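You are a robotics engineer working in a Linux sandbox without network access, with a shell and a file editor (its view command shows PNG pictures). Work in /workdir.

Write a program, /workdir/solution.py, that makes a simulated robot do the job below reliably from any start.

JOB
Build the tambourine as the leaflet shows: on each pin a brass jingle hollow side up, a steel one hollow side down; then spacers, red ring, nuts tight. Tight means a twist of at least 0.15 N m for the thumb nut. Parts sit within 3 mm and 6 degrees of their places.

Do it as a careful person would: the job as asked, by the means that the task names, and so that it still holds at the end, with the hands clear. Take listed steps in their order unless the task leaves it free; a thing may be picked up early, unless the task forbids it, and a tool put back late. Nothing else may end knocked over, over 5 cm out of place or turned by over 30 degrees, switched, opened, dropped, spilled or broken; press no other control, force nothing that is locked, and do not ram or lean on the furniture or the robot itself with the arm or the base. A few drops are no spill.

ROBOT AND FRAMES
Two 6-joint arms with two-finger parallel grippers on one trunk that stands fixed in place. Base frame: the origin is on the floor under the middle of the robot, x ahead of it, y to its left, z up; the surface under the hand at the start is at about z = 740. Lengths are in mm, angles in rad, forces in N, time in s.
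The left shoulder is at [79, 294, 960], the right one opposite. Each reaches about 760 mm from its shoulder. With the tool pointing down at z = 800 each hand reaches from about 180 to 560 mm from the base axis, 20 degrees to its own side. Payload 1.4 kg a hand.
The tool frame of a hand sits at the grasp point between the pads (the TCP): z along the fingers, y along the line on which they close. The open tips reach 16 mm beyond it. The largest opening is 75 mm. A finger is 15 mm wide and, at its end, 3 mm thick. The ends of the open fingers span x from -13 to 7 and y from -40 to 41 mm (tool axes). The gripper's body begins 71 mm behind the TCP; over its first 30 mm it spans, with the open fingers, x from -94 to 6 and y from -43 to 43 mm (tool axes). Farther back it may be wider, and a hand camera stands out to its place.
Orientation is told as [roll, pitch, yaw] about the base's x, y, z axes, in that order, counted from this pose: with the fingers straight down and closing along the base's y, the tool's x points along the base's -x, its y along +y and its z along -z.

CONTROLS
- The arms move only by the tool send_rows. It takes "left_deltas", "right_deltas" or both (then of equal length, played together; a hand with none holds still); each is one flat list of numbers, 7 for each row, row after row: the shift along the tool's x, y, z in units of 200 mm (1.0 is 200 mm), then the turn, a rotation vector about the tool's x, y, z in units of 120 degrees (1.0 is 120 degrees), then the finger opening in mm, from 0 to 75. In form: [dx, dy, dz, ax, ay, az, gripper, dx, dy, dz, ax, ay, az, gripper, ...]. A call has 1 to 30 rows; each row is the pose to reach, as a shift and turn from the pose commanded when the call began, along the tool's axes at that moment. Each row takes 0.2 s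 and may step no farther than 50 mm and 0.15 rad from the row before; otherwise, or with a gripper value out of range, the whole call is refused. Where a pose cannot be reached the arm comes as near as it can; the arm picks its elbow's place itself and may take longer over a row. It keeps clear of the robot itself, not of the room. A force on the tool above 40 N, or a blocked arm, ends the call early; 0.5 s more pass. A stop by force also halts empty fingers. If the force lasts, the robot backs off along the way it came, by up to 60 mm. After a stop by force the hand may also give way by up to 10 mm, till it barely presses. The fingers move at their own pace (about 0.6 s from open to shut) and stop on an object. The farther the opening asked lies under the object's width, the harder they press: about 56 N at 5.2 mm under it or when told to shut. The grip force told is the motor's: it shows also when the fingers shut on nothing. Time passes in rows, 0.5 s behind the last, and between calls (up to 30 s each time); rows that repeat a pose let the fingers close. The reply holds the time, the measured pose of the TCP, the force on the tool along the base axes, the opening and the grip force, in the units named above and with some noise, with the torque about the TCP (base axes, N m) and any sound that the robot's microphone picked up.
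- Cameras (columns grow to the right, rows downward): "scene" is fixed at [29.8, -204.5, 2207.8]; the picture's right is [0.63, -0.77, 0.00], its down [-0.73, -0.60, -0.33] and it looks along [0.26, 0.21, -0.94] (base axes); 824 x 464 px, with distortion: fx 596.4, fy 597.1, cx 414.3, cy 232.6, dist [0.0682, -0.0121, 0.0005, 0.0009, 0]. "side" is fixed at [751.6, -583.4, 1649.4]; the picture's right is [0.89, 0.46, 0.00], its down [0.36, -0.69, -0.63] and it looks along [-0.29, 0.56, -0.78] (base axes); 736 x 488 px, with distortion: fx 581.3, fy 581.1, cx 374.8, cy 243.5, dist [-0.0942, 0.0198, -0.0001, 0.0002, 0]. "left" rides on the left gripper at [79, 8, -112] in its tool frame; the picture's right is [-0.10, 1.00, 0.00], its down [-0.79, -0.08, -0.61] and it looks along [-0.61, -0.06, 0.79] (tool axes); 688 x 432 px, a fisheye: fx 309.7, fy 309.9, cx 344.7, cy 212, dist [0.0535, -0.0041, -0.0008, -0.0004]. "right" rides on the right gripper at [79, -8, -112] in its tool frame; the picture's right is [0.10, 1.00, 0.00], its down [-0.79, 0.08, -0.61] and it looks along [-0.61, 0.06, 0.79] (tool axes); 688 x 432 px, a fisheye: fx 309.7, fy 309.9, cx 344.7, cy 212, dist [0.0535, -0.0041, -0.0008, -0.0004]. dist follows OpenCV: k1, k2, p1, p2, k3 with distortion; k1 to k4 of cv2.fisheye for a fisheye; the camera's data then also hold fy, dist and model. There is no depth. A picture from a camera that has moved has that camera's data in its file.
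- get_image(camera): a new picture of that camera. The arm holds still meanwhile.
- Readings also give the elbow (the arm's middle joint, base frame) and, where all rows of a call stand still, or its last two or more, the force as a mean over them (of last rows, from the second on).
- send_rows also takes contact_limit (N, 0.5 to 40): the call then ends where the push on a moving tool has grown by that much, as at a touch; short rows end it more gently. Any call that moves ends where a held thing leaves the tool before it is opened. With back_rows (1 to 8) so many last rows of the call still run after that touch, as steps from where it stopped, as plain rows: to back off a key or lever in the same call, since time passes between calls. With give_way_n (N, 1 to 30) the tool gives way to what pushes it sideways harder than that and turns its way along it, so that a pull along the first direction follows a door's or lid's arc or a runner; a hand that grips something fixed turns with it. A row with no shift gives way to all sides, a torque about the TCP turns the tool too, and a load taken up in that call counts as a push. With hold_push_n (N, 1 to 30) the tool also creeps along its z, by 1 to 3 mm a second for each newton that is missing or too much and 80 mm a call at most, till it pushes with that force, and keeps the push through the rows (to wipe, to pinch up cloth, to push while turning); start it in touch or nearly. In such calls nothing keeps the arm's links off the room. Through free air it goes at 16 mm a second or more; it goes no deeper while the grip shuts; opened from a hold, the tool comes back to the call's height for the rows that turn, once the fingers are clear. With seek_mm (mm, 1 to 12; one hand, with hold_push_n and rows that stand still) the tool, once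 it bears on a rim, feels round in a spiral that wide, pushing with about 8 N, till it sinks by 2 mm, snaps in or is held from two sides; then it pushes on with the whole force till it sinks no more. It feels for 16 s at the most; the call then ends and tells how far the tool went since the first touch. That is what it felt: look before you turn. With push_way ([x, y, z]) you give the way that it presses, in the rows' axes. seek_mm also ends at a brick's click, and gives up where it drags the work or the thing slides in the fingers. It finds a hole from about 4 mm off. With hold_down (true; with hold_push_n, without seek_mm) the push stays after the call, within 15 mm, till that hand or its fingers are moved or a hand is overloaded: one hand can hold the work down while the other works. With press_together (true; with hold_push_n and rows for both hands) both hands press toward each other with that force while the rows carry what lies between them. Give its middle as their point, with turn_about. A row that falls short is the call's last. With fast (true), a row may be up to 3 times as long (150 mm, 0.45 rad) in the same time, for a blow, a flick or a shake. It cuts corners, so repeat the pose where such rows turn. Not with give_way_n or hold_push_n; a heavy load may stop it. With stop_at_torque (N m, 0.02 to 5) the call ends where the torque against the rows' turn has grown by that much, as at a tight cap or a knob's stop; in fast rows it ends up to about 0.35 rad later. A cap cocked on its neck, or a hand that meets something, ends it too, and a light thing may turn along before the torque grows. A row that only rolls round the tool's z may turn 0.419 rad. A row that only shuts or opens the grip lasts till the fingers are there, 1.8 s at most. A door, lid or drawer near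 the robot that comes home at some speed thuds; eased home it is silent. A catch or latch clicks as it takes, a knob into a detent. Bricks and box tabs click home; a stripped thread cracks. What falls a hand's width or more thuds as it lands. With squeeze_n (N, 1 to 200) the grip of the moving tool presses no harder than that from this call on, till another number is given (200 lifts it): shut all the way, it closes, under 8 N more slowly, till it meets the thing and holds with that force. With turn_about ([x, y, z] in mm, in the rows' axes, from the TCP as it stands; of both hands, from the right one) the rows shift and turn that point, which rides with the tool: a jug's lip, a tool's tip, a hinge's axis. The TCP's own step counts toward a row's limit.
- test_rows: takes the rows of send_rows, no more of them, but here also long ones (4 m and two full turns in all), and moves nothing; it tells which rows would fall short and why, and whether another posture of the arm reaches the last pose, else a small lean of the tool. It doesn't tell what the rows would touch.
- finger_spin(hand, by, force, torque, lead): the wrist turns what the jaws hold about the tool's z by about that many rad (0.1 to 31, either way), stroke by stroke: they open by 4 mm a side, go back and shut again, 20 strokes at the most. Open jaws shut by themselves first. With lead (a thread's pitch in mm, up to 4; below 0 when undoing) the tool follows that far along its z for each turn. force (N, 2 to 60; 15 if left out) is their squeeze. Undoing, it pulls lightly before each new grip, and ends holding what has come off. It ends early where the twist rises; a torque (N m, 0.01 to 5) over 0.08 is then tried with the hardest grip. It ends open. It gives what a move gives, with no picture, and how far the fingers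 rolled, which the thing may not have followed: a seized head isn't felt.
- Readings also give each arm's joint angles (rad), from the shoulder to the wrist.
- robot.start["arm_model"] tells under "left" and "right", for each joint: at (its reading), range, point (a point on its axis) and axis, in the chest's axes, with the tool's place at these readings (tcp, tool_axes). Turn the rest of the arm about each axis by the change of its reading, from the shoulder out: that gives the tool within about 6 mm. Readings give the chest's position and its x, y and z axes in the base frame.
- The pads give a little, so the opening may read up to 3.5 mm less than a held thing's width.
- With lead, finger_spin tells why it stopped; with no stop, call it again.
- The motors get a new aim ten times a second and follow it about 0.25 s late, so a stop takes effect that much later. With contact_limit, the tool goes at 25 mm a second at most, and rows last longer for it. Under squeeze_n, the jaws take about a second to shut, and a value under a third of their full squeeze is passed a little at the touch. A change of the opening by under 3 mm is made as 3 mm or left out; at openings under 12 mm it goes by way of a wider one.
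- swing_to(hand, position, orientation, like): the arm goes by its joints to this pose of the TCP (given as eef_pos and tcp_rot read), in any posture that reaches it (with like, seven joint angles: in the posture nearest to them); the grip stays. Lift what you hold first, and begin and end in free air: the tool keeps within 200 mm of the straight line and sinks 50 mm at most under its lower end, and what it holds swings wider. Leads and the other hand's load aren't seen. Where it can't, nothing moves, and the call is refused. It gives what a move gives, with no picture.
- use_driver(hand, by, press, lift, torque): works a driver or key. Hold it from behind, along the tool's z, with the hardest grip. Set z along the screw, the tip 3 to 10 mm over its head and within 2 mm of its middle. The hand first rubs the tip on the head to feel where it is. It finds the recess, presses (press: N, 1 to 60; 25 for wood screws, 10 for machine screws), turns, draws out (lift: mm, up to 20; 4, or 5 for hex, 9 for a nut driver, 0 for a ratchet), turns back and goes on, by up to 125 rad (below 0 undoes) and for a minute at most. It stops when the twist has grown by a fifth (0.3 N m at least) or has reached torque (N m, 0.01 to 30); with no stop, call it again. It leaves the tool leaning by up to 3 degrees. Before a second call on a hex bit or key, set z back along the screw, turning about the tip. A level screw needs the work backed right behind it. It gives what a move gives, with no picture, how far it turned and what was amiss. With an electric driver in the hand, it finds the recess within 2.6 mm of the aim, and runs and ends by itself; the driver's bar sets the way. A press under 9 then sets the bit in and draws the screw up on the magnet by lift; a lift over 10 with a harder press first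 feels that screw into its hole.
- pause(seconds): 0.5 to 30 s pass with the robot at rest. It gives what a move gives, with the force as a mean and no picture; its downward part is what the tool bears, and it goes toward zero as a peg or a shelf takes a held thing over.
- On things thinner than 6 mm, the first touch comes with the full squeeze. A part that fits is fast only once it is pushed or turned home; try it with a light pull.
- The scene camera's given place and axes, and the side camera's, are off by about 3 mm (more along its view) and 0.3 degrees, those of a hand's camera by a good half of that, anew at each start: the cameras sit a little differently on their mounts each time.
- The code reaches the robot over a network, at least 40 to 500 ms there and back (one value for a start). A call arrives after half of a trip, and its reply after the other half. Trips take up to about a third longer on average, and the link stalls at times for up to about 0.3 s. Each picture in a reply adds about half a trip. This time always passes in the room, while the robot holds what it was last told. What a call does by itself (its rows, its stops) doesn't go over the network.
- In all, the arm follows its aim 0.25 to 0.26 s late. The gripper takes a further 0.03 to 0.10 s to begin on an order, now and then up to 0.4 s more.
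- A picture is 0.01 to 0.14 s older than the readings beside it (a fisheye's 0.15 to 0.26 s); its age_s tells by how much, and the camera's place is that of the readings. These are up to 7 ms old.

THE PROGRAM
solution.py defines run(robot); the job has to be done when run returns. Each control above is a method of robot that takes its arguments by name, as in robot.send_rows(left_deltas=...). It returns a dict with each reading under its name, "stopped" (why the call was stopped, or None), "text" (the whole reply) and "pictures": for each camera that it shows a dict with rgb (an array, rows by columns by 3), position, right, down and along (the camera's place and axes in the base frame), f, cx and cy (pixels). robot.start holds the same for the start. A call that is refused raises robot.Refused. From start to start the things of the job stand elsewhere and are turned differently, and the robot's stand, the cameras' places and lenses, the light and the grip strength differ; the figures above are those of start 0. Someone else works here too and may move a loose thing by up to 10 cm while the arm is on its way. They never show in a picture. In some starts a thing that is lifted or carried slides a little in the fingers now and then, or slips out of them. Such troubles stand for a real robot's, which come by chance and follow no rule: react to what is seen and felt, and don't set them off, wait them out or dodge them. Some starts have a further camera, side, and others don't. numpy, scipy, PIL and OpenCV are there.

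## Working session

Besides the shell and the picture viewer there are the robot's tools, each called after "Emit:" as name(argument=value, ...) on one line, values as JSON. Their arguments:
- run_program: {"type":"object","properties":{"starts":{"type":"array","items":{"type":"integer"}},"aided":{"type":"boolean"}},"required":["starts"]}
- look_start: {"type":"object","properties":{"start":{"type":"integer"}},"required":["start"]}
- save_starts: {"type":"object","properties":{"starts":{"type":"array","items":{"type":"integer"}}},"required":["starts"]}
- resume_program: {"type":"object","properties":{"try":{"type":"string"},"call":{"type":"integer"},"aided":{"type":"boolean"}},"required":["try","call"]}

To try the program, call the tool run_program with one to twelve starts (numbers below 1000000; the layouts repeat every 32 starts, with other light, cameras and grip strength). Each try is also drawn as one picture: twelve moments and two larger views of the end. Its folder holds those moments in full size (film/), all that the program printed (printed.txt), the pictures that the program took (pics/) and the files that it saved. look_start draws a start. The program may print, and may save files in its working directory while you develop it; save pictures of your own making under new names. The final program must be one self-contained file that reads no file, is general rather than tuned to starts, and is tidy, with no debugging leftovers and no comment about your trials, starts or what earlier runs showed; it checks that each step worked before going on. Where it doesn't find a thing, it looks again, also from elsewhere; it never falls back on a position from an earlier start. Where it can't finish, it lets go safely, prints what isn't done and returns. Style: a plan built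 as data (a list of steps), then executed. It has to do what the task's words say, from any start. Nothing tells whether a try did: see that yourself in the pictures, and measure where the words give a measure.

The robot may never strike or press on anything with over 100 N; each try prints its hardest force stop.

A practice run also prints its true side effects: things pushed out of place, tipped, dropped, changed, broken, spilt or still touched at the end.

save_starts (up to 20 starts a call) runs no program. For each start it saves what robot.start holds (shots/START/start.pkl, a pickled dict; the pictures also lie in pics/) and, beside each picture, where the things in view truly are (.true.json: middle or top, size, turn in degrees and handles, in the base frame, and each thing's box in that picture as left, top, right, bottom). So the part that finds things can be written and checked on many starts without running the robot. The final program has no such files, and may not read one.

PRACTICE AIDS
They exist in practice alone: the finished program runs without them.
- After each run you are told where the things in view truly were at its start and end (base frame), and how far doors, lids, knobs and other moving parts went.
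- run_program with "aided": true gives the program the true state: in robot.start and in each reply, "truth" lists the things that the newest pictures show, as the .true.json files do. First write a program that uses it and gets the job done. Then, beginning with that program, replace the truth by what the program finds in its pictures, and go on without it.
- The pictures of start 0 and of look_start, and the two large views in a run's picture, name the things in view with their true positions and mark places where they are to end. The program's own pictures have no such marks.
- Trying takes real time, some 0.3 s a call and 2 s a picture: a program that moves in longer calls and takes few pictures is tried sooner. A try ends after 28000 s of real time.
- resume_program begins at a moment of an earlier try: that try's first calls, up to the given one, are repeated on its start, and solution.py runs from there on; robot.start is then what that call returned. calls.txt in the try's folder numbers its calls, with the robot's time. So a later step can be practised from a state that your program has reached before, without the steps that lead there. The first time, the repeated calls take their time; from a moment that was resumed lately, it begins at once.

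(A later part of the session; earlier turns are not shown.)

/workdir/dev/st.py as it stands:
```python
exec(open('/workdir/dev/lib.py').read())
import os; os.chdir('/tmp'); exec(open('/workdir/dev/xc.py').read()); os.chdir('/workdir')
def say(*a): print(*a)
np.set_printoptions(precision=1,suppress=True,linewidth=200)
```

```bash
cd /workdir; awk '/DROP/{f=1} f' runs/048_start2/log.txt | grep -v "    ring\|    held\|   hover\|   dip\|SAVED" | cut -c1-170 | head -120
```

```text
394 DROP nut 0 [-11.  -6.   0.]
396 TROUBLE test drop 
396 STEP start 0 1 call 188
402 overview {'red ring': [[355.0, 82.0]], 'brass jingle': [[431.0, -161.0], [447.0, -86.0], [413.0, -237.0], [372.0, -69.0], [355.0, -145.0], [336.0, -222.0]], 'steel ji
410   approach left [ 0.1 -0.7 -1.2 -3.4 -0.8  0.8] [ 1.1 -0.7  0.4]
415   approach left [ 1.1 -1.8  2.2 -3.4  3.9 -2.6] [0.5 0.1 0.1]
420   approach left [ 1.5 -0.   6.5 -7.3  4.1 -1.6] [-0.2  0.2 -1.5]
420   seated nut 0 0.0 0 [0. 0. 0.] brass 0.00 None
420   seated nut 0 0.0 0 [0. 0. 0.] brass 0.00 None
420   seated nut 0 0.0 0 [0. 0. 0.] brass 0.00 None
426 overview {'red ring': [[355.0, 82.0]], 'brass jingle': [[431.0, -161.0], [447.0, -86.0], [413.0, -237.0], [371.0, -69.0], [354.0, -145.0], [336.0, -222.0]], 'steel ji
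432   fallen [([406.0, 96.0], 0.99), ([496.0, -230.0], 0.65), ([424.0, -208.0], 0.62), ([574.0, -246.0], 0.59)]
439   approach left [0.9 2.6 0.1 2.7 1.  1.6] [-1.   0.2 -0.9]
444   approach left [-1.2  0.5  2.9 -1.1 -1.3 -1. ] [-0.5  0.7 -0.8]
449   approach left [-1.4  0.2  2.2 -3.9 -1.3 -1.1] [ 0.3  0.2 -0.7]
449   on ring 0.01 [401. 144. 790.]
449   block [86.1 89.5 85.1 88.6]
449   block [86.8 90.2 86.1 88.7]
449    lying 0.86 79 [-0.1 -0.7 -0.8]
449    lying 0.78 72 [-1.4 -0.5  0.8]
449    lying 0.71 46 [-1.8 -0.  -0. ]
449   inspected 0.86 [400.4  92.1 745. ] [   0.   -0. -100.]
466   approach right [ 0.9  1.   0.1 11.8  0.6 -1.8] [-1.7 -1.9 -2.1]
466    lying 0.0 0 [0. 0. 0.]
466 TROUBLE the nut does not show between the fingers 
466 STEP start 0 2 call 213
473 overview {'red ring': [[355.0, 82.0]], 'brass jingle': [[431.0, -161.0], [447.0, -86.0], [413.0, -237.0], [371.0, -69.0], [355.0, -145.0], [336.0, -222.0]], 'steel ji
482   approach left [ 0.5 -2.7  0.7  1.8 -2.   1. ] [-0.5 -0.4  1.1]
486   approach left [-0.9 -7.8  8.7 -2.5 -2.8 -2.7] [-0.9  0.5  1.2]
491   approach left [-1.1  0.8  1.4 -4.5 -0.9 -1.8] [ 0.6  0.  -0.8]
491   seated nut 0 0.0 0 [0. 0. 0.] brass 0.00 None
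491   seated nut 0 0.0 0 [0. 0. 0.] brass 0.00 None
491   seated nut 0 0.0 0 [0. 0. 0.] brass 0.00 None
497 overview {'red ring': [[355.0, 82.0]], 'brass jingle': [[431.0, -161.0], [447.0, -86.0], [413.0, -237.0], [371.0, -69.0], [355.0, -145.0], [336.0, -222.0]], 'steel ji
503   fallen [([496.0, -230.0], 0.66), ([426.0, -208.0], 0.62), ([574.0, -246.0], 0.56), ([590.0, -170.0], 0.5)]
516   approach right [-0.7  2.9 -4.2 -1.9  4.3  0.1] [ 1.7  0.3 -0.2]
521   approach right [-1.8 -5.4  5.3 -4.9 -5.3  0. ] [0.1 0.2 0.9]
526   approach right [ 1.9  4.2  2.2 -1.9  3.7  1. ] [-0.8 -0.4 -2.3]
526   on ring 0.02 [399.  24. 790.]
532   approach right [0.9 1.2 1.5 0.1 1.7 1.4] [-0.7 -0.1 -0.7]
537   approach right [-1.1 -1.1 -1.1  0.8 -4.8 -0.1] [0.2 0.5 0.6]
542   approach right [ 0.7 -4.3  8.8 -8.7  4.   3.6] [-0.2 -0.3 -0.6]
542   on ring 0.0 [428.  99. 790.]
548   approach right [ 1.5  0.9 -1.2 -2.4  1.1 -0.4] [ 0.7  0.6 -0.2]
553   approach right [ 0.8 -0.7  4.9  1.   0.2  2.9] [-1.6  0.2 -0.6]
558   approach right [-3.1  0.5  2.   2.5 -2.7 -3.8] [-1.1 -1.1 -0.5]
558   on ring 0.0 [428.  99. 790.]
568   approach left [-1.8 -2.4  1.6 -2.5 -0.5 -3.4] [0.6 0.5 0.5]
573   approach left [-0.8  2.  -0.7 -3.  -1.3 -2.8] [ 0.7 -0.2 -0.7]
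578   approach left [ 1.7  1.1  0.5 -0.2  0.7 -2.1] [-0.4 -0.3 -0.5]
578   on ring 0.01 [429.  87. 790.]
578   block [83.7 87.3 84.5 86.4]
578   block [84.2 87.9 85.  86.8]
578    lying 0.84 77 [-0.3 -0.3 -0.1]
578    lying 0.79 73 [ 0.8 -1.5 -2.3]
578    lying 0.57 52 [-0.6 -0.6  0.9]
578   inspected 0.84 [399.8  91.4 745. ] [   0.   -0. -100.]
590   approach left [ 3.7  3.6 -0.5  2.2  1.8  2.1] [-1.3 -0.4 -1.4]
590    lying 0.0 0 [0. 0. 0.]
590 TROUBLE the nut does not show between the fingers 
590 STEP start 0 3 call 258
595 overview {'red ring': [[355.0, 82.0]], 'brass jingle': [[431.0, -161.0], [447.0, -86.0], [413.0, -237.0], [372.0, -69.0], [355.0, -145.0], [336.0, -222.0]], 'steel ji
603   approach left [-3.1  5.1 -3.2  0.5 -1.3 -0.9] [ 0.7  0.9 -1.3]
608   approach left [ 2.   2.8 -4.2  5.7  3.1  2.3] [-0.6 -0.2 -0. ]
613   approach left [ 0.5 -2.1  2.6 -3.3  0.7  2.3] [ 0.1 -0.3  0.2]
613   seated nut 0 0.0 0 [0. 0. 0.] brass 0.00 None
613   seated nut 0 0.0 0 [0. 0. 0.] brass 0.00 None
613   seated nut 0 0.0 0 [0. 0. 0.] brass 0.00 None
618 overview {'red ring': [[355.0, 82.0]], 'brass jingle': [[431.0, -161.0], [447.0, -86.0], [413.0, -237.0], [371.0, -69.0], [355.0, -145.0], [336.0, -222.0]], 'steel ji
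625   fallen [([574.0, -246.0], 0.58), ([616.0, -92.0], 0.51), ([590.0, -170.0], 0.5), ([534.0, -74.0], 0.49)]
636   approach right [ 1.5 -3.8 -2.  -1.9  2.9 -0.8] [1.2 0.9 2.5]
640   approach right [-1.9 -1.4  5.1 -1.3 -2.2 -2. ] [-0.4 -1.  -0.7]
645   approach right [ 1.6 -4.3  0.9  4.1  1.1  4.6] [-0.9  0.5  1.9]
645   on ring 0.0 [427. 100. 790.]
653   approach right [-1.6  1.5  5.5 -4.  -2.4 -2.2] [-0.4 -0.9 -1.9]
658   approach right [ 2.7 -3.8  1.6 -1.7  3.9  2. ] [-0.   0.7  1.2]
663   approach right [ 1.  -2.7 -0.4  0.1  1.7 -1.8] [0.3 0.3 1.2]
663   on ring 0.07 [401.  27. 790.]
669   approach right [-3.7 -0.  -3.9  3.  -4.5  0.4] [ 0.7 -0.7  0.8]
674   approach right [ 2.6  1.4 -4.6  3.4  1.5  0.1] [-0.3  1.   0.5]
679   approach right [ 1.2 -1.3  9.9 -5.1 -0.2  1.7] [-1.4 -0.  -1.7]
679   on ring 0.0 [427. 100. 790.]
689   approach left [1.5 1.8 0.1 0.7 1.5 2. ] [-0.5 -0.1 -0.7]
694   approach left [-0.3 -0.8  0.4 -1.3 -1.  -1.8] [ 0.3 -0.1  0.2]
699   approach left [-1.6  3.8 -6.1 -0.4 -0.8 -2.3] [ 1.7 -0.6 -0.2]
699   on ring 0.01 [429.  88. 790.]
699   block [87.1 89.7 86.9 88.4]
699   block [87.4 90.8 88.2 88.4]
699    lying 0.9 83 [ 0.2 -0.8 -0.4]
699    lying 0.97 63 [-0.7 -1.3  0. ]
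699    lying 0.62 40 [-1.2 -1.7 -0. ]
699   inspected 0.97 [400.1  92.1 745. ] [   0.   -0. -100.]
716   approach right [ 3.6 -2.  12.1 -6.3 12.7  0.7] [-1.1 -1.8 -0.7]
716    lying 0.0 0 [0. 0. 0.]
716 TROUBLE the nut does not show between the fingers 
716 STEP start 0 4 call 304
723 overview {'red ring': [[355.0, 82.0]], 'brass jingle': [[431.0, -161.0], [447.0, -86.0], [413.0, -237.0], [371.0, -69.0], [355.0, -145.0], [336.0, -222.0]], 'steel ji
732   approach left [-1.2  5.1 -2.1  2.2 -0.7  1.1] [-0.3  0.5 -1.5]
737   approach left [-1.3  2.  -3.4 -0.5 -1.1 -0.6] [ 1.  -0.1 -0.2]
741   approach left [ 0.8 -5.   7.5 -8.3  2.   0.2] [ 0.2 -0.2  0.2]
741   seated nut 0 0.0 0 [0. 0. 0.] brass 0.00 None
741   seated nut 0 0.0 0 [0. 0. 0.] brass 0.00 None
741   seated nut 0 0.0 0 [0. 0. 0.] brass 0.00 None
747 overview {'red ring': [[355.0, 82.0]], 'brass jingle': [[431.0, -161.0], [447.0, -86.0], [413.0, -237.0], [371.0, -69.0], [355.0, -145.0], [336.0, -222.0]], 'steel ji
753   fallen [([574.0, -246.0], 0.58), ([590.0, -170.0], 0.52), ([614.0, -92.0], 0.47), ([348.0, -194.0], 0.38)]
765   approach right [ 0.9  0.2 -5.6  4.9  2.1  0.8] [0.1 0.3 1.3]
770   approach right [ 1.9  7.6 -8.   3.4  1.8  2. ] [-0.2  0.9 -2. ]
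774   approach right [ 0.4 -5.6 -2.8  3.8 -2.6  1.4] [0.3 0.9 3.7]
774   on ring 0.0 [427.  99. 790.]
780   approach right [-2.  -7.1 14.1 -5.9  2.6  0.8] [-1.  -1.7 -0.1]
784   approach right [ 2.   2.9 -4.3  3.7  2.  -0. ] [-0.3  0.7 -0.4]
788   approach right [-0.8 -8.4  7.9 -5.  -3.  -0.8] [0.2 0.1 2.3]
788   on ring 0.0 [427.  99. 790.]
794   approach right [-1.   0.9  4.9 -3.5 -3.7  0.7] [-0.6  0.1 -1.7]
799   approach right [-1.8  5.5 -6.7  4.1 -3.1 -2. ] [ 0.1 -0.5 -1. ]
804   approach right [ 1.8 -4.8  8.  -8.6 -1.  -1.6] [0.5 1.1 0.4]
804   on ring 0.0 [427.  99. 790.]
814   approach left [ 1.   2.8 -2.4 -0.8  1.  -2.5] [ 0.4 -0.4 -0.6]
819   approach left [ 0.4  2.1 -5.6  4.   0.6 -1.7] [ 0.5 -0.3  0.5]
824   approach left [-2.5  1.3 -0.7  0.7 -0.6 -3.6] [ 0.5  0.8 -0.3]
```

```bash
cd /workdir && cat dev/pp.py dev/dr.py | head -60
```

```text
exec(open('/workdir/dev/lib.py').read())
# pp.py run time... : montage of the pictures taken nearest to these clock times
run=sys.argv[1]; C=[(int(l.split()[0]),float(l.split()[1])) for l in open(f'/workdir/runs/{run}/calls.txt') if 'get_image' in l]
ims=[]
for t in sys.argv[2:]:
    c=min(C,key=lambda c:abs(c[1]-float(t))); f=picpath(run,c[0]); print(c,f); ims.append(cv2.resize(gam(cv2.imread(f)),(688,432)))
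if len(ims)%2: ims.append(0*ims[0])
cv2.imwrite('/tmp/a.png',np.vstack([np.hstack(ims[k:k+2]) for k in range(0,len(ims),2)]))
exec(open('/workdir/dev/st.py').read())
def dview(run,d):
    v=View(loadpic(picpath(run,d['call']))); v.p,v.R,v.tool=d['p'],d['R'],d['tool']; p,R=v.tool
    for b in gripper_bodies(d['opening']): v.cover(b@R.T+p,5)
    return v
def drops(kinds,pat='032'):
    for f in sorted(glob.glob(f'runs/{pat}_start*/drops.pkl')):
        for n,d in enumerate(pickle.load(open(f,'rb'))):
            if d['kind'] in kinds and d['views']: yield f.split('/')[1],n,d
def crop(v,P,half=40,sc=2,text='',draw=None):
    im=np.ascontiguousarray(cv2.resize(gam(v.image[...,::-1]),None,fx=sc,fy=sc,interpolation=cv2.INTER_CUBIC))
    if draw: draw(im,sc)
    c=np.clip(v.pixels(P),half,(688-half,432-half)).astype(int); im=im[(c[1]-half)*sc:(c[1]+half)*sc,(c[0]-half)*sc:(c[0]+half)*sc].copy()
    cv2.putText(im,text,(2,11),0,.4,(0,255,255)); return im
def mont(ims,n):
    while len(ims)%n: ims.append(0*ims[0])
    cv2.imwrite('/tmp/a.png',np.vstack([np.hstack(ims[k:k+n]) for k in range(0,len(ims),n)]))
```

```bash
cd /workdir && python dev/pp.py 048_start2 444 466 590 716
```

```text
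(207, 443.8) /workdir/runs/048_start2/pics/246_left.png
(213, 466.3) /workdir/runs/048_start2/pics/253_right.png
(258, 589.8) /workdir/runs/048_start2/pics/301_left.png
(304, 716.5) /workdir/runs/048_start2/pics/349_right.png
```

View /tmp/a.png

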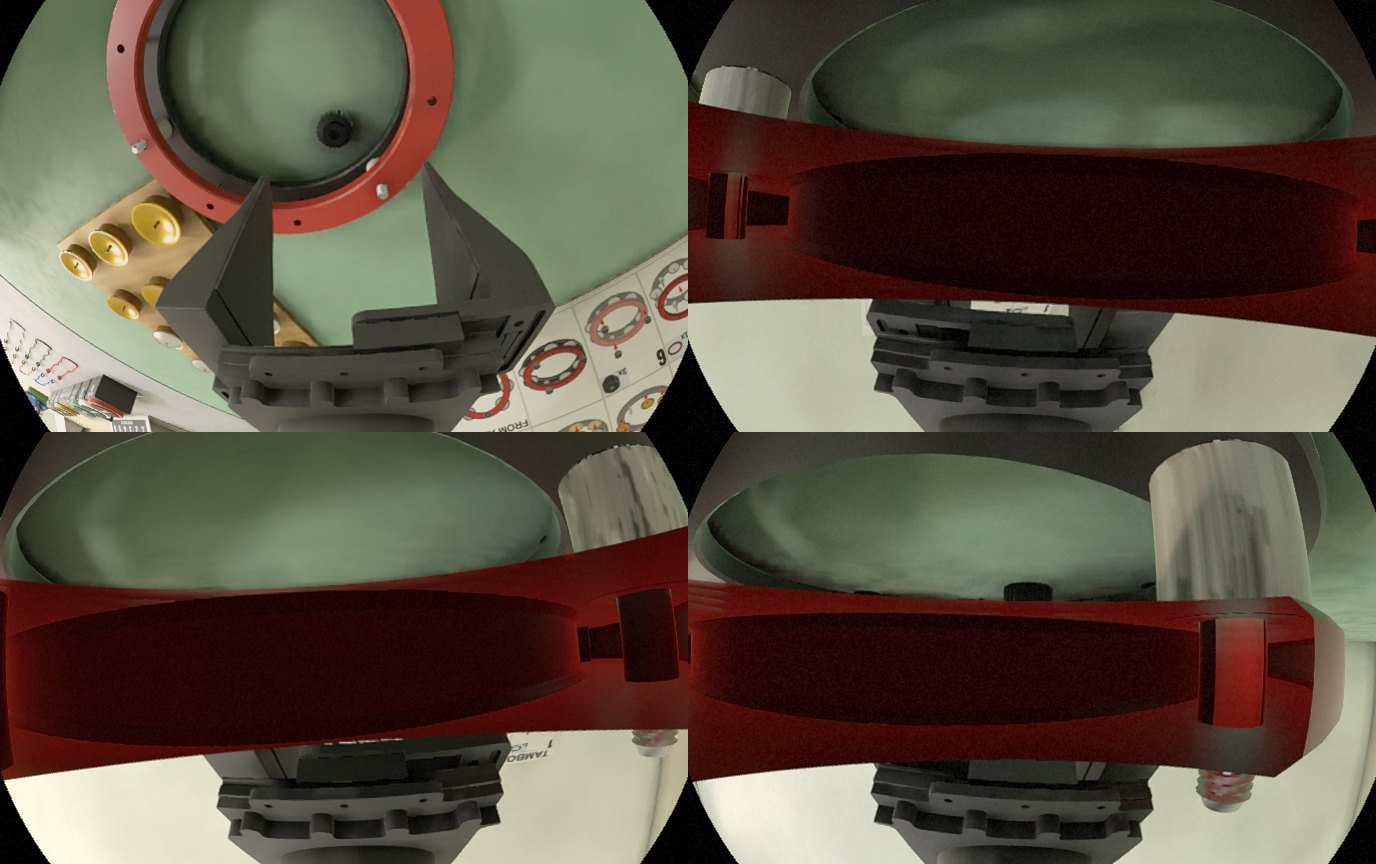

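```bash
cd /workdir && cat src/40_arm.py; grep -n "def gripper_bodies" -A22 src/20_view.py src/15_parts.py | head -60
```

```text
# -------------------------------------------------------------------------------------------- arms

SHOULDER, WRIST, FINE = np.array([0, 1, 0, 0, 0, 0]), np.array([0, 0, 0, 0, 1, 1]), [1, 4, 5]
TRUNK = np.array([142, 426, 860])  # the corner of the beam that carries the shoulders
# A landmark's name, the joints' readings, the camera's place and axes as they were reckoned, and the pose seen.
Sighting = namedtuple("Sighting", "name q p R pose")


class Arm:
    """One arm. Poses are true ones: the joints' readings are put right by what the camera has shown."""

    FRICTION = np.array([0.009, 0.022, 0.013, 0.012, 0.013, 0.011])
    FLEX = np.array([0, 0.9, 1.8, 10.5, 8, 0]) / 1000
    ZERO_SPREAD = np.array([0.008, 0.008, 0.008, 0.07, 0.07, 0.07])
    RUN_UP = np.array([0.020, 0.050, 0.040, 0.040, 0.030, 0.030])
    STIFFNESS = np.array([80, 80, 80, 10, 10, 10]) * 1000.0  # N mm for each radian short of the aim

    def __init__(self, robot, side):
        start = robot.start
        self.robot, self.side = robot, side
        self.chain = Chain(start["arm_model"][side], np.array(start["chest position"]))
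        self.shoulder = self.chain.points[0]
        self.zero, self.flex, self.offset = -self.FLEX * self.chain.load(self.chain.rest), self.FLEX, np.zeros(3)
        self.take(start)
        self.aim, self.grip, self.adrift = self.q.copy(), 75.0, True
        view, (p, R) = View(start["pictures"][side]), self.chain.pose(self.q)
        self.told_mount = self.mount = R.T @ (view.p - p), R.T @ view.R
        self.lags, self.sightings, self.wall = [], [], NEAREST_WALL
        self.held, self.midlines = None, []  # what the hand holds, and how far aside its camera has shown such parts
        self.rises = []  # how much higher its camera has shown parts than the fingertips' touch suggested
        self.goal, self.shunned = None, []  # the last pose that it went for, and those at which it had no luck
        self.lens = view
        view.p, view.R = self.mount
        for body in gripper_bodies(45):
            view.cover(body, 5)

    def take(self, reply):
        """Note a reply's readings. The tool's place is read more finely than the joints, and refines them."""
        q = np.array(reply[self.side + "_joint angles"])[Chain.USED]
        p, _, rates = self.chain.jacobian(q)
        rates = rates[:3]
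        self.q = q + rates.T @ np.linalg.solve(rates @ rates.T + 1e3 * np.eye(3), reply[self.side + "_eef_pos"] - p)
        self.opening, self.torque = reply[self.side + "_opening"], np.array(reply[self.side + "_torque"])
        self.force = np.array(reply[self.side + "_force"])  # DEV
        CLOCK[0] = reply["clock"]  # DEV
        return reply

    def true(self, q):
        """The joints' true angles at these readings: their zeros are off, and they bend under the arm's weight."""
        return q + self.zero + self.flex * self.chain.load(q)

    def pose(self, q=None):
        p, R = self.chain.pose(self.true(self.q if q is None else q))
        return p + self.offset, R

    def skeleton(self, q):
        """The tool's true position and axes, and the joints' true places."""
        p, R, joints, _ = self.chain.frames(self.true(q))
        return p + self.offset, R, joints + self.offset

    def rates(self, q, local=np.zeros(3)):
        """How far a point of the tool moves for each radian of each joint."""
        return self.chain.jacobian(self.true(q), local)[2][:3]

    def point(self, local, q=None):
        p, R = self.pose(q)
        return p + local @ R.T

    def arc(self, q, by, local=np.zeros(3)):
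        """Joint angles at which the shoulder alone has raised a point of the tool by so much."""
        return q + SHOULDER * by / self.rates(q, local)[2, 1]

    def facing(self, heading):
        """An easy posture with the arm pointing this way and the fingers down."""
        more = wrap(heading - bearing(self.chain.points[3] - self.shoulder)) * self.chain.axes[0, 2]
        return np.array([self.chain.rest[0] + more, 0.4, 1.65, 1.09, np.pi / 2, 0])

    def joints_for(self, p, R, near=None, margin=0.03):
        """Readings at which the tool truly has this pose, or None if it is out of reach."""
        near = self.facing(bearing(p - self.shoulder)) if near is None else near
        true, miss = self.chain.solve(p - self.offset, R, self.true(near), -0.2)
        q = 2 * true - self.true(true)
        q += true - self.true(q)
        inside = (q > self.chain.range[:, 0] + margin).all() and (q < self.chain.range[:, 1] - margin).all()
        return q if miss < 0.5 and inside else None

    def at_ease(self, p, R, margin, outward=22.0):
        """Readings for a pose from which the hand can also go straight up and a little outward, or None."""
        q = self.joints_for(p, R, margin=margin)
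        beyond = p + 25 * UP + outward * ray(bearing(p - self.shoulder))
        return q if q is not None and self.joints_for(beyond, R, q) is not None else None

    def upright_reach(self, z):
        """How far from the shoulder the hand is at ease standing upright at this height."""
        return next((far for far in range(460, 400, -5) if self.at_ease(
            at_height(self.shoulder + far * ray(0), z), attitude(0, 0), 0.07, 6) is not None), 400)

    def within_reach(self, p, R):
        """This place of the tool, drawn in a little if the arm cannot stretch so far."""
        outward = ray(bearing(p - self.shoulder))
        short = next((short for short in range(16) if self.joints_for(p + (3 - short) * outward, R) is not None), 0)
        return p - short * outward

    def lag(self, q, way):
        """How far each joint stays behind its aim after turning this way; with no way, its sag."""
        sides = []
        for sign in (1, -1):
            total, weight = 0.03 * sign * self.FRICTION, np.full(6, 0.03)
            for age, (where, ways, lag) in enumerate(self.lags[::-1]):
                share = (ways == sign) * 0.95 ** age * (np.exp(-norm(where[1:5] - q[1:5]) / 0.12) + 0.02)
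                total, weight = total + share * lag, weight + share
            sides.append(total / weight)
        return np.where(way > 0, sides[0], np.where(way < 0, sides[1], (sides[0] + sides[1]) / 2))

    def pressing(self, q, force):
        """The aim at which the hand, held up at these angles, presses down with this force."""
        return q - force * self.rates(q)[2] / self.STIFFNESS

    def play(self, aims, grip=None, press=0.0, **options):
        """Send joint aims as rows, split where the steps are too long. press: the force that they allow for."""
        self.grip = self.grip if grip is None else float(np.clip(grip, 0, 75))
        low, high = self.chain.range.T
        rows, last = [], self.aim
        for aim in np.clip(aims, low + 0.003, high - 0.003):
            (p0, R0), (p1, R1) = self.chain.pose(last), self.chain.pose(aim)
            length = max(norm(p1 - p0) / 46, norm(turn_of(R0.T @ R1)) / 0.143)
            parts = int(length / (2.8 if "fast" in options else 1)) + 1
            rows += [last + (aim - last) * k / parts for k in range(1, parts + 1)]
            last = aim
        while rows:
            count = len(rows) if len(rows) <= 30 else min(30, len(rows) - 16)
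            (p0, R0), deltas = self.chain.pose(self.aim), []
            for aim in rows[:count]:
                p, R = self.chain.pose(aim)
                deltas += [*(R0.T @ (p - p0) / 200), *(turn_of(R0.T @ R) / np.radians(120)), self.grip]
            reply = self.take(self.robot.send_rows(**{self.side + "_deltas": [float(d) for d in deltas]}, **options))
            self.aim, rows = aim, rows[count:]
            if reply["stopped"] or "out of reach" in reply["text"]:
                self.aim, self.adrift = self.pressing(self.q, 0 if reply["stopped"] else press), True
                say("ADRIFT", self.side, reply["stopped"], repr(reply["text"][-300:]))  # DEV
                if "left the tool" in (reply["stopped"] or ""):
                    self.held = None
                if reply["stopped"] and "torque grew" not in reply["stopped"]:
                    raise Trouble(f"the {self.side} hand stopped: {reply['stopped']}")
                break
        return reply

    def anchor(self):
        """In free air, make the commanded pose known again after a call that left it unknown."""
        if self.adrift:
            self.aim = self.q.copy()
            p, R = self.chain.pose(self.aim)
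            with contextlib.suppress(self.robot.Refused):
                self.take(self.robot.swing_to(
                    hand=self.side, position=p.tolist(), like=np.insert(self.aim, 2, 0).tolist(),
                    orientation=Rotation.from_matrix(R @ FINGERS_DOWN).as_euler("xyz").tolist()))
                self.adrift = False

    def follow(self, path, grip=None, settle=4, press=0.0, **options):
        """Run along joint waypoints, leading each joint by its friction and by what it takes to press down (N).

        After `settle` more rows the leads are eased off.
        """
        path = np.array([self.q, *path])
        steps, goal = np.diff(path, axis=0), path[-1]
        forth, back, sag = (self.lag(goal, np.full(6, way)) for way in (1, -1, 0))
        way, aims = np.zeros(6), []
        for index, step in enumerate(steps):
            ahead = path[min(index + 3, len(steps))] - path[index]
            way = np.where((np.abs(ahead) > 0.002) & (ahead * step > 0), np.sign(step), way)
            aims.append(self.pressing(path[index + 1], press) + np.where(way > 0, forth, np.where(way < 0, back, sag)))
        self.way, self.lead = way, aims[-1]
        return self.play(aims + ([aims[-1]] * settle + [goal + sag] if settle else []), grip, press, **options)

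    def line(self, p, R, step, start=None):
        """Joint waypoints along the straight line to a pose."""
        q = self.q if start is None else start
        p0, R0 = self.pose(q)
        swing = turn_of(R0.T @ R)
        count = int(max(norm(p - p0) / step, norm(swing) / 0.12)) + 1
        path = []
        for k in range(1, count + 1):
            q = self.joints_for(p0 + (p - p0) * k / count, R0 @ turn(swing * k / count), q, 0)
            if q is None:
                raise Trouble(f"the {self.side} hand cannot reach {np.round(p)}")
            path.append(q)
        return path

    def upward(self, q, by, step=35.0):
        """Joint waypoints straight up; where the arm is at its stretch, the shoulder alone lifts the hand."""
        count, path = int(by / step) + 1, []
        for _ in range(count):
            p, R = self.pose(q)
            straight = self.joints_for(p + by / count * UP, R, q)
            if straight is None or norm(straight - q) > 0.4:
                straight = self.arc(q, by / count)
            q = straight
            path.append(q)
        return path

    def move(self, p, R, step=35.0, **options):
        """Go straight to a pose."""
        return self.follow(self.line(p, R, step), **options)

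    def rise(self, by, step=35.0, **options):
        return self.follow(self.upward(self.q, by, step), **{"settle": 0, **options})

    def circle(self, centre, by, shift, step=0.13):
        """Joint waypoints that turn the hand clockwise about an upright axis while that shifts, as far as they can."""
        (p, R), count, path = self.pose(), int(abs(by) / step) + 1, [self.q]
        for k in range(1, count + 1):
            swing = turn(-by * k / count * UP)
            q = self.joints_for(centre + swing @ (p - centre) + shift * k / count, swing @ R, path[-1], 0.05)
            if q is None:
                break
            path.append(q)
        return path[1:]

    def route(self, goal):
        """Joint waypoints that rise clear of the parts, cross over and come down on the goal."""
        if self.adrift:
            if self.pose()[0][2] < CROSSING - 30:
                self.rise(CROSSING - 20 - self.pose()[0][2])
            self.anchor()
        (p0, R0), (p1, R1) = self.pose(), self.pose(goal)
        if gap(p0, p1) < 30 and norm(turn_of(R0.T @ R1)) < 0.3 and p0[2] > p1[2] - 10:
            return [self.q + (goal - self.q) * k / 2 for k in (1, 2)]
        up = self.upward(self.q, CROSSING - p0[2], 40) if p0[2] < CROSSING - 10 else [self.q]
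        down = self.upward(goal, CROSSING - p1[2], 30)[::-1] if p1[2] < CROSSING - 10 else []
        start, end = up[-1], (down + [goal])[0]
        count = int(max(norm(p1 - p0) / 40, np.abs(end - start).max() / 0.125)) + 1
        across = [start + (end - start) * k / count for k in range(1, count)]
        heights = np.linspace(self.pose(start)[0][2], self.pose(end)[0][2], count + 1)[1:]
        across = [self.arc(q, z - self.pose(q)[0][2]) for q, z in zip(across, heights)]
        return up + across + down + [goal]

    def reach(self, p, R):
        self.goal, goal = (p, R), self.joints_for(p, R)
        if goal is None:
            raise Trouble(f"the {self.side} hand cannot reach {np.round(p)}")
        return goal

    def travel(self, p, R, **options):
        """Go to a pose over the top of everything."""
        return self.follow(self.route(self.reach(p, R)), **options)

    def approach(self, p, R, drop=25.0, learn=True, **options):
        """Come down on a pose slowly, every joint after a run-up of its own, so that its lag is known."""
        goal = self.reach(p, R)
        rates = self.rates(goal)
        back = self.upward(goal, drop)[-1] - goal
        signs = np.where(np.abs(back) > self.RUN_UP / 2, np.sign(back), 0)
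        ways = [np.where(signs, signs, way) for way in itertools.product((1, -1), repeat=6)]
        back = min((way * np.clip(np.abs(back), self.RUN_UP, 1.5 * self.RUN_UP) for way in ways),
                   key=lambda back: norm(rates @ back - drop * UP))
        reply = self.follow(self.route(goal + back) + [goal + back * k / 7 for k in range(7, -1, -1)], **options)
        say("  approach", self.side, (self.q - goal) * 1000, self.pose()[0] - p)  # DEV
        miss, practised = self.pose()[0] - p, len(self.lags) > 3
        if practised and not self.adrift and p[2] < CROSSING - 20 and (miss[2] > 9 or norm(miss[:2]) > 14):
            raise Trouble(f"the {self.side} hand is held up on its way to {np.round(p)}")
        if learn and not self.adrift and (not practised or (miss[2] < 6 and np.abs(self.q - goal).max() < 0.06)):
            self.lags = self.lags[-40:] + [(goal, self.way, self.lead - self.q)]
        return reply

    def swing_onto(self, local, target, joints=FINE):
        """Joint angles that bring points of the tool nearest to their targets by these joints alone."""
        q, points = self.q.copy(), np.atleast_2d(local)
        weight = np.tile([1, 1, 0.3], len(points))
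        for _ in range(4):
            rates = np.vstack([self.rates(q, point)[:, joints] for point in points])
            q[joints] += np.linalg.lstsq(rates * weight[:, None], (target - self.point(local, q)).ravel() * weight,
                                         rcond=None)[0]
        return q

    def shift(self, change, rows=1, hold=4, relax=True):
        """Turn some joints by so much and leave the others at rest in the middle of their friction."""
        rest = self.q + self.lag(self.q, 0 * change)
        rest = np.clip(self.aim, rest - 0.4 * self.FRICTION, rest + 0.4 * self.FRICTION)
        led = np.where(change, self.q + self.lag(self.q, np.sign(change)), rest)
        aims = [led + change * k / rows for k in range(1, rows + 1)] + [led + change] * hold
        return self.play(aims + [np.where(change, self.q + change + self.lag(self.q, 0 * change), rest)] * relax)

    def line_up(self, local, target):
        """Turn the wrist till the shoulder's arc leads points of the tool through their targets."""
        for slack in (0.3, 0.45, 0.6, 0.8):
            change = (self.swing_onto(local, target) - self.q) * WRIST
            rates = np.array([self.rates(self.q, point) for point in np.atleast_2d(local)])
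            misses = rates @ change
            if norm(misses - rates[..., 1] * misses[:, 2].mean() / rates[:, 2, 1].mean(), axis=1).max() < slack:
                break
            change *= np.abs(change) * norm(rates, axis=1).max(0) > 0.2
            before = self.q  # DEV
            self.shift(change)
            say("      nudge", change[4:] * 1000, (self.q - before) * 1000)  # DEV

    def dip(self, local, height, relax=False, step=6.0):
        """Bring a point of the tool to this height by the shoulder alone; what stops it is pressed lightly."""
        by = height - self.point(local)[2]
        return self.shift(self.arc(self.q, by, local) - self.q, int(abs(by) / step) + 1, 2, relax)

    def set_grip(self, opening, rows=5, **options):
        return self.play([self.aim] * rows, opening, **options)

    def look(self):
        """A picture from the hand, with the camera's true place and the gripper blanked out."""
        reply = self.robot.get_image(camera=self.side)
        view = View(reply["pictures"][self.side])
        view.truth, view.told = reply.get("truth"), (view.p, view.R)  # DEV
        view.q = self.q
        view.tool = p, R = self.pose()
        view.p, view.R = p + R @ self.mount[0], R @ self.mount[1]
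        for body in gripper_bodies(self.opening):
            view.cover(body @ R.T + p, 5)
        return view

    def would_see(self, points, p, R):
        """Which of the points the camera shows past the gripper with the tool at this pose."""
        return sample(self.lens.free, self.lens.pixels((points - p) @ R)[None])[0] > 0.5

    def crowding(self, q, opening, obstacles):
        """How deep (mm) the hand would come into the room's bounds or into upright cylinders (x, y, radius, top)."""
        p, R, joints = self.skeleton(q)
        half, wide = opening / 2, max(opening / 2 + 25, 45)
        side = [(7, half, 17), (-5, half + 3, 17), (7, half + 7, 0), (-20, half + 7, 0), (7, half + 14, -25),
                (-41, half + 14, -25), (8, wide, -63), (-94, wide, -63), (93, 22, -103)]
        body = np.vstack([side, np.multiply(side, [1, -1, 1])]) @ R.T + p
        points = np.vstack([body, joints[5], p + R @ self.mount[0], joints[3] + [45, 45, 0], joints[4] + [35, 35, 0]])
        x, y, z = points.T
        from_trunk = norm(np.clip(np.abs(points[:20]) - TRUNK, 0, None), axis=1)
        depth = [TABLE + 5 - z[[8, 17]], TABLE - 2 - z, 2 * (np.r_[([30] * 8 + [18]) * 2, 88, 56] - from_trunk),
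                 2 * (y - self.wall + 18), 0.2 * (x - 725 - 0.5 * (z - TABLE))]
        for ox, oy, radius, top in obstacles:
            depth.append(np.minimum(radius + 7 - np.hypot(x - ox, y - oy), top + 5 - z))
        return sum(max(0.0, part.max()) for part in depth)

    def fouling(self, q, points, obstacles):
        """How deep (mm) these points of the tool would come into upright cylinders; a close reckoning."""
        x, y, z = self.point(points, q).T
        return max((np.minimum(radius - np.hypot(x - ox, y - oy), top - z).max() + 3
                    for ox, oy, radius, top in obstacles), default=0.0)

    def shuns(self, p, R):
        """A cost for poses like those at which the hand has had no luck."""
        return sum(15 * max(0.0, 1 - norm(turn_of(R.T @ axes)) / 0.7)
                   for place, axes in self.shunned if gap(p, place) < 50)

    def calibrate(self, landmarks):
        """Fit the arm's zeros, bending and place and the camera's mount to the sightings of flat-lying rings.

        landmarks maps a name to (Pose, spread of its place in mm). However far the wrist's zeros are off, the
        fingertips are read about right in an easy posture. Gives the refined poses and each sighting's misfit.
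        """
        names = [name for name in landmarks if any(name == sighting.name for sighting in self.sightings)]
        slack = np.diag([0.0015, 0.0015, 0.004, 0.8, 0.8, 0.4]) ** 2
        whiten = [np.linalg.cholesky(np.linalg.inv(np.linalg.inv(pose.weight + 1e-4 * np.eye(6)) + slack)).T
                  for *_, pose in self.sightings]
        easy = self.facing(-0.2 * np.sign(self.shoulder[1]))
        easy_load, *loads = (self.chain.load(q) for q in [easy] + [sighting.q for sighting in self.sightings])
        spread = np.r_[self.ZERO_SPREAD, 0.35 * self.FLEX, [1.6] * 3, [0.003] * 3, 5, 5, 4,
                       np.ravel([[landmarks[name][1]] * 2 + [0.1] for name in names])]

        def unpack(x):
            v = x * spread
            flex = self.FLEX + v[6:12]
            zero = v[:6] - 0.5 * flex * easy_load
            offset = v[18:21] + self.chain.pose(easy)[0] - self.chain.pose(easy + zero + flex * easy_load)[0]
            mount = self.told_mount[0] + v[12:15], turn(v[15:18]) @ self.told_mount[1]
            places = {n: Pose(landmarks[n][0].t + [*m[:2], 0], turn(m[2] * UP) @ landmarks[n][0].R)
                      for n, m in zip(names, v[21:].reshape(-1, 3))}
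            return zero, flex, offset, mount, places

        def misses(x):
            zero, flex, offset, mount, places = unpack(x)
            out = []
            for (name, q, eye, axes, pose), white, load in zip(self.sightings, whiten, loads):
                p, R = self.chain.pose(q + zero + flex * load)
                into = axes @ (R @ mount[1]).T
                t = eye + into @ (places[name].t - p - offset - R @ mount[0])
                out.append(white @ np.r_[turn_of(into @ places[name].R @ pose.R.T), t - pose.t])
            return np.reshape(out, (-1, 6))

        x, weights = np.zeros(len(spread)), 1.0
        for _ in range(2):
            x = least_squares(lambda x: np.r_[x, (weights * misses(x)).ravel()], x, max_nfev=6).x
            weights = (1 + (misses(x) / 2.5) ** 2) ** -0.5
        self.zero, self.flex, self.offset, self.mount, places = unpack(x)
        return places, norm(misses(x), axis=1)
src/20_view.py:78:def gripper_bodies(opening):
src/20_view.py-79-    """Corners (tool frame) of the convex parts of the gripper: two fingers and the rail."""
src/20_view.py-80-    half = opening / 2
src/20_view.py-81-    finger = np.array([[x, half + y, z] for x, y, z in (
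src/20_view.py-82-        (7, 0, 17), (7, 3, 17), (-5, 0, 17), (-5, 3, 17), (8, 0, -62), (8, 25, -62), (8, 22, -48),
src/20_view.py-83-        (-72, 0, -62), (-72, 25, -62))], float)
src/20_view.py-84-    wide = max(half + 25, 45)
src/20_view.py-85-    rail = np.array([[x, y, z] for x in (-94, 8) for y in (-wide, wide) for z in (-65, -100)], float)
src/20_view.py-86-    return [finger, finger * [1, -1, 1], rail]
src/20_view.py-87-
src/20_view.py-88-
src/20_view.py-89-def gripper_points(narrow, wide):
src/20_view.py-90-    """Points (tool frame) throughout the space that the gripper takes while it closes from wide to narrow."""
src/20_view.py-91-    back, along, out = np.meshgrid(np.arange(0, 73, 8), np.linspace(0, 1, 9), np.linspace(0, 1, 4))
src/20_view.py-92-    finger = np.stack([7 - along * (12 + 0.86 * back), narrow / 2 + out * ((wide - narrow) / 2 + 3 + 0.27 * back),
src/20_view.py-93-                       17 - back], -1).reshape(-1, 3)
src/20_view.py-94-    rail = np.stack(np.meshgrid(np.linspace(-94, 8, 11), np.linspace(-45, 45, 9), [-63, -100]), -1).reshape(-1, 3)
src/20_view.py-95-    return np.vstack([finger, finger * [1, -1, 1], rail])
src/20_view.py-96-
src/20_view.py-97-
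src/20_view.py-98-def plan_view(view, layer, centre, z, half, step):
src/20_view.py-99-    """A layer of the picture drawn onto the level plane z: values, their visibility, and the points."""
src/20_view.py-100-    grid = np.arange(-half, half + 1e-6, step)
```

```bash
cd /workdir && for r in 048_start0 048_start29; do echo == $r; awk '/DROP/{f=1} f' runs/$r/log.txt | grep -v "    ring\|    held\|   hover\|   dip\|SAVED\|approach\|overview\|seated\|stroke" | cut -c1-140 | head -95; done
```

```text
== 048_start0
370 DROP nut 0 [8.9 4.4 0. ]
372 TROUBLE test drop 
372 STEP start 0 1 call 175
408   fallen [([458.0, 92.0], 0.99), ([784.0, 30.0], 0.45), ([362.0, 632.0], 0.43), ([606.0, -240.0], 0.37)]
425   on ring 0.06 [429.  86. 790.]
425   block [76.1 80.3 78.8 79.6]
433   block [76.3 81.5 79.5 80.1]
433    lying 0.76 70 [ 4.5 -0.6 -8.2]
433    lying 0.95 87 [ 4.1 -2.8 -8.7]
433    lying 0.87 80 [ 2.1 -3.9 -8.9]
433   inspected 0.95 [459.7  95.  745. ] [   0.   -0. -100.]
442    lying 0.78 62 [-2.1 -0.7  1.5]
442   around [2.4 0.2 0. ]
446   touch 2.8 [-3.7  0.8  1.9]
446    lying 0.83 45 [-0.5 -0.2 -1.7]
448   closed 22.0 [-0.4  2.3 13.8]
449   put nut [472. 156. 740.] lean 0.84 1 depth 12.4 heading -1.20
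481   on ring 0.0 [414.  74. 790.]
481   block [58.7 62.4 76.  62.4]
481    lying 0.73 67 [-0.4 -0.8  1.1]
481    lying 0.82 75 [-0.3  0.1  1. ]
481    lying 0.82 75 [0.1 1.6 1.3]
481   inspected 0.82 [466.7 159.7 751.6] [  -0. -100.    0.]
497    lying 0.96 88 [ 0.5 -1.4 -7.1]
497   around [-2.1  6.8  0.1]
502    lying 0.99 79 [-2.2  8.  -1.4]
502   around [ 0.5 -8.3  0. ]
506    lying 0.99 79 [ 1.9 -0.3 -0. ]
506   around [-1.9  0.   0. ]
510   touch 0.4 [-1.8 -2.1  3.8]
510    lying 0.94 46 [-1.   0.8 -0.9]
512   closed 22.4 [ 0.3 -1.5  7.2]
513   put nut [260. -92. 740.] lean -0.60 0 depth 11.1 heading 0.60
542    lying 0.75 69 [ 0.3  4.4 -0.2]
542    lying 0.77 51 [ 0.1 -0.3 -0.1]
542   fetch left nut [ 250. -102.] lean 0.0 0.77 51 [ 0.1  4.6 -0.1] None
546    lying 1.0 66 [-1.9 -1.5 -0.1]
546   around [1.4 1.3 0. ]
550   touch 2.4 [-0.6  0.6  3. ]
550    lying 0.89 39 [-1.1  1.3 -0.1]
552   closed 22.4 [ 1.1 -1.9  7.3]
562       nudge [ -4.  -25.5] [ -0.7  -1.2   1.4   0.1  -5.6 -23.9]
565    contact [-0.5  1.  -2.7] 1.0 32 [ 0.1  0.  -0.2] depth 0.0
578 STEP start 3 0 call 259
583    lying 0.97 89 [-2.3  2.7 -0.7]
583    lying 0.97 89 [ 0.1  0.2 -0.7]
583   fetch left nut [366. 614.] lean 0.0 0.97 89 [-2.5  2.6 -0.4] None
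587    lying 0.88 81 [-0.6  1.8 -0.4]
587   around [ 0.3 -0.6  0. ]
590   touch 1.9 [-1.8 -1.   3.1]
590    lying 0.91 50 [-0.8 -0.5 -1.9]
592   closed 22.4 [0.4 0.8 7.4]
603 DROP nut 3 [8.1 1.9 0. ]
605 TROUBLE test drop 
605 STEP start 3 1 call 273
639   fallen [([786.0, 32.0], 0.45), ([606.0, -238.0], 0.39), ([444.0, -238.0], 0.37), ([366.0, -242.0], 0.3)]
659   on ring 0.0 [411.  73. 790.]
675   on ring 0.0 [411.  73. 790.]
678   inspected None []
694   on ring 0.94 [292. 132. 790.]
694   on ring 1.0 [291.9 132.3 789.6]
710   around [0.8 1.4 0. ]
713   touch -0.3 [-1.5 -3.3  0.5]
714   closed 22.4 [ 0.3 -0.8  8.9]
716   put nut [260. -92. 740.] lean 0.12 -1 depth 11.6 heading 1.20
742   on ring 0.0 [411.  73. 790.]
742   block [ 97.7 102.9  87.4  94.9]
758   block [82.8 79.2 72.7 73.8]
758    lying 1.0 92 [ 2.3  3.8 -1.1]
758    lying 0.97 89 [0.6 1.8 0.3]
758    lying 0.91 84 [-1.1  0.4 -2.4]
758   inspected 1.0 [ 256.2 -104.9  749.5] [  0.  -0. 100.]
771    lying 1.0 66 [-0.1  1.6  0.1]
771   around [-0.1 -2.2  0. ]
775   touch 2.2 [-1.2  3.   0.9]
775    lying 0.94 34 [-1.2  2.7 -0.1]
777   closed 22.4 [4.  1.4 7.3]
786       nudge [-1.6  9.2] [-1.5  0.4 -0.1 -0.4 -4.2  7.1]
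790    contact [-1.8  0.5 -2.8] 0.97 36 [ 0.1 -0.  -0.3] depth 0.0
802 STEP start 6 0 call 352
810    lying 0.86 79 [-8.1  2.4  0.5]
810    lying 0.86 79 [-2.6 -1.2  0.5]
810   fetch left nut [609. 585.] lean 0.66 0.86 79 [-7.7  2.6  0.2] None
814    lying 0.83 76 [-2.2  1.7 -0.1]
814   around [ 0.5 -1.7  0. ]
817   touch 0.5 [-3.4 -1.6  2.6]
817    lying 0.72 42 [-2.6 -0.9 -0.1]
819   closed 22.0 [0.9 1.9 9.4]
820   put nut [452. 500. 740.] lean 0.65 0 depth 9.5 heading -0.00
837    lying 0.99 91 [ 4.   1.5 -1.3]
837    lying 0.99 91 [ 0.8  0.2 -1.3]
837   fetch left nut [448. 499.] lean 0.0 0.99 91 [ 3.7  1.4 -0.6] None
840    lying 0.96 88 [-0.2  1.  -0.5]
840   around [ 0.1 -0.6  0. ]
844   touch 1.3 [-0.3 -0.6  3. ]
== 048_start29
408 DROP nut 0 [ 8.7 12.6  0. ]
410 TROUBLE test drop 
410 STEP start 0 2 call 187
442   fallen [([470.0, 226.0], 0.96), ([340.0, 580.0], 0.89), ([176.0, 450.0], 0.61), ([588.0, -10.0], 0.48)]
459   on ring 0.11 [427. 186. 790.]
459   block [75.2 80.3 79.  80.8]
471   block [75.6 80.5 79.8 81.2]
471    lying 0.6 0 [-0.2 -2.3  0. ]
471    lying 0.6 0 [-0.7  0.2  0. ]
471    lying 0.6 0 [0.4 3.3 0. ]
471   inspected 0.6 [470.9 227.6 751.6] [72.  12.7 68.2]
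478    lying 0.6 0 [1.4 1.5 0. ]
478   around [-1.  -0.3  0. ]
482   touch -0.2 [-2.4  0.7  1.4]
482    lying 0.6 0 [-1.7  0.3  0. ]
484   closed 22.6 [-1.3  1.8  4.5]
485   put nut [496. 256. 740.] lean 0.82 0 depth 13.9 heading -0.40
502    lying 0.89 82 [12.9 -5.6 -4.8]
502    lying 0.89 82 [ 2.8 -1.5 -4.9]
502   fetch left nut [493. 257.] lean 0.0 0.89 82 [11.6 -5.3 -2.4] None
506    lying 0.85 56 [-0.7  0.1  0. ]
506   around [ 0.3 -0.4  0. ]
509   touch 2.2 [-2.   0.6  2.5]
509    lying 0.9 35 [-2.2  0.7 -0.1]
512   closed 22.2 [2.6 0.5 6.6]
524       nudge [ -4.  -28.6] [ -0.8   0.   -0.3  -0.3  -7.5 -32.9]
526    contact [-1.1 -1.   0.1] 0.76 25 [ 0.1  0.  -0.1] depth 0.0
530       nudge [ 5.7 14.2] [-2.7  0.2  0.5  0.3  8.9 16. ]
532       nudge [-8.  0.] [ 1.  -0.9 -0.3  0.3 -6.6 -0.1]
534    contact [-0.1 -0.1  0.5] 0.85 28 [ 0.1  0.  -0.1] depth 0.1
538       nudge [-12.1 -41. ] [ -1.2  -0.   -0.3  -0.2 -12.3 -41.9]
540       nudge [-2.8 -0. ] [ 1.2 -0.  -0.  -0.   0.3 -0.1]
541    contact [-1.7  0.2 -0.2] 0.7 23 [-0. -0. -0.] depth 0.6
545       nudge [28.1 70.1] [-0.   0.4  0.1 -0.1 28.  68. ]
547    contact [ 1.7 -0.8  0.1] 0.71 24 [-0.1  0.  -0.2] depth 0.5
551       nudge [-15.4 -82.3] [ -0.6  -0.4   0.    0.2 -13.8 -77.1]
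553    contact [-1.   1.9 -0.2] 0.88 29 [ 0.2  0.  -0.1] depth 0.6
556       nudge [ 12.9 105.9] [ -0.2  -0.1   0.2   0.2  15.1 110. ]
558    contact [ 1.7 -1.7  0.5] 0.85 28 [-0.   0.  -0.1] depth 0.4
562       nudge [ -0.  -87.4] [  0.9   0.7   0.1  -0.3  -0.4 -85.9]
564    contact [ 1.2  2.  -0.3] 0.88 30 [ 0.2  0.1 -0.1] depth 0.9
568       nudge [-14.2  43.1] [ -0.1   0.6  -0.1  -0.4 -11.9  44.1]
570       nudge [-3.  -4.5] [-1.2 -0.3  0.7 -0.2 -2.4 -9.1]
572       nudge [-2.7  8.4] [-0.3  0.1  0.1  0.  -3.9  9. ]
573    contact [-1.6 -2.2 -0.3] 0.88 29 [ 0.   0.2 -0.1] depth 0.6
577       nudge [14.6 -6.3] [-1.6 -0.1  0.5  0.5 16.3 -4.1]
579       nudge [-4.2  4.3] [ 2.4  0.5 -0.6 -0.8 -3.6  4.2]
581       nudge [ 3.  -9.5] [-1.5 -0.7  0.2  0.5  7.2 -7.1]
582       nudge [-6.6  0. ] [ 0.2  0.5 -0.3 -0.6 -7.1  0.1]
584    contact [-0.6 -0.6  0.4] 0.82 27 [ 0.  -0.2  0. ] depth 0.3
588       nudge [-24.6 -67.7] [ -0.5  -0.5   0.2   0.4 -25.2 -70. ]
590    contact [-3.9  1.7 -7.9] 0.85 28 [ 0.  0. -0.] depth 0.6
590 TROUBLE the tambourine is not where it was 
590 STEP start 0 3 call 292
592   put nut [496. 256. 740.] lean 0.21 0 depth 11.4 heading -0.00
614   sight pin ring 0.92 330 0.7 [347.2 180.6 740.4] [-0.1  0.1] 12.9
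619   sight pin ring 0.93 323 1.0 [348.1 180.  739.6] [-0.  -0.1] 12.8
630   sight pin ring 0.94 308 1.1 [347.4 179.6 740.9] [-0.3 -0. ] 12.7
640    lying 0.85 78 [-4.6  3.7  4.8]
640    lying 0.84 77 [-7.2 -6.8  4.7]
640   fetch left nut [482. 728.] lean 0.6 0.85 78 [-1.9  6.2  2.4] None
644    lying 0.79 73 [-4.6 -0.7  2.2]
644   around [ 2.5 -2.   0. ]
649    lying 0.82 75 [-2.4 -2.1  1.7]
649   around [-0.   0.7  0. ]
652   touch 0.3 [-3.3 -4.   2.5]
652    lying 0.64 34 [-2.7 -2.2  0. ]
654   closed 22.1 [ 2.3 -0.3  7.8]
655   put nut [440. 520. 740.] lean 0.60 0 depth 9.5 heading -0.00
672    lying 1.0 92 [ 1.4  1.8 -0.3]
672    lying 1.0 92 [ 0.4 -0.1 -0.3]
672   fetch left nut [438. 518.] lean 0.0 1.0 92 [ 1.4  1.7 -0.1] None
676    lying 0.93 86 [ 0.2 -0.9 -0.1]
676   around [-1.2  1.3  0. ]
679   touch 1.9 [-0.2 -0.6  2.8]
679    lying 0.8 48 [-0.4 -0.7 -1.1]
681   closed 22.2 [ 0.8 -1.7  6.7]
690       nudge [17.7 62.4] [ 1.4 -0.4 -0.5  1.8 17.2 62. ]
692       nudge [ 5.9 12.5] [-0.1  0.7  0.7 -1.8 12.2 17.1]
693       nudge [ -8.7 -15.7] [ -0.5   0.    0.1   0.1  -6.8 -17.1]
696    contact [-1.  -0.4 -4.1] 1.0 31 [ 0.2 -0.2  0. ] depth 0.0
707 STEP start 3 0 call 346
721    lying 0.86 79 [ 7.  -2.3 -5.4]
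721    lying 0.86 79 [ 3.1 -1.4 -5.4]
721   fetch left nut [492. 259.] lean 0.0 0.86 79 [ 5.6 -2.  -2.7] None
725    lying 0.85 55 [ 0.  -0.4 -0.1]
725   around [ 0.9 -0.1  0. ]
728   touch 2.2 [0.  0.4 2.9]
728    lying 0.77 41 [ 0.4 -0.1 -3.1]
730   closed 22.1 [2.3 0.2 7. ]
744 DROP nut 3 [-13.4   1.    0. ]
746 TROUBLE test drop 
746 STEP start 3 1 call 366
776   fallen [([340.0, 580.0], 0.89), ([238.0, 270.0], 0.88), ([176.0, 450.0], 0.61), ([586.0, -8.0], 0.48)]
792   on ring 0.02 [280. 250. 790.]
```

```bash
cd /workdir && python dev/pp.py 048_start29 471 484 502 509 526 534
```

```text
(212, 471.1) /workdir/runs/048_start29/pics/249_left.png
(217, 481.6) /workdir/runs/048_start29/pics/254_left.png
(226, 501.9) /workdir/runs/048_start29/pics/264_left.png
(231, 509.4) /workdir/runs/048_start29/pics/269_left.png
(240, 526.6) /workdir/runs/048_start29/pics/279_left.png
(246, 534.0) /workdir/runs/048_start29/pics/285_left.png
```

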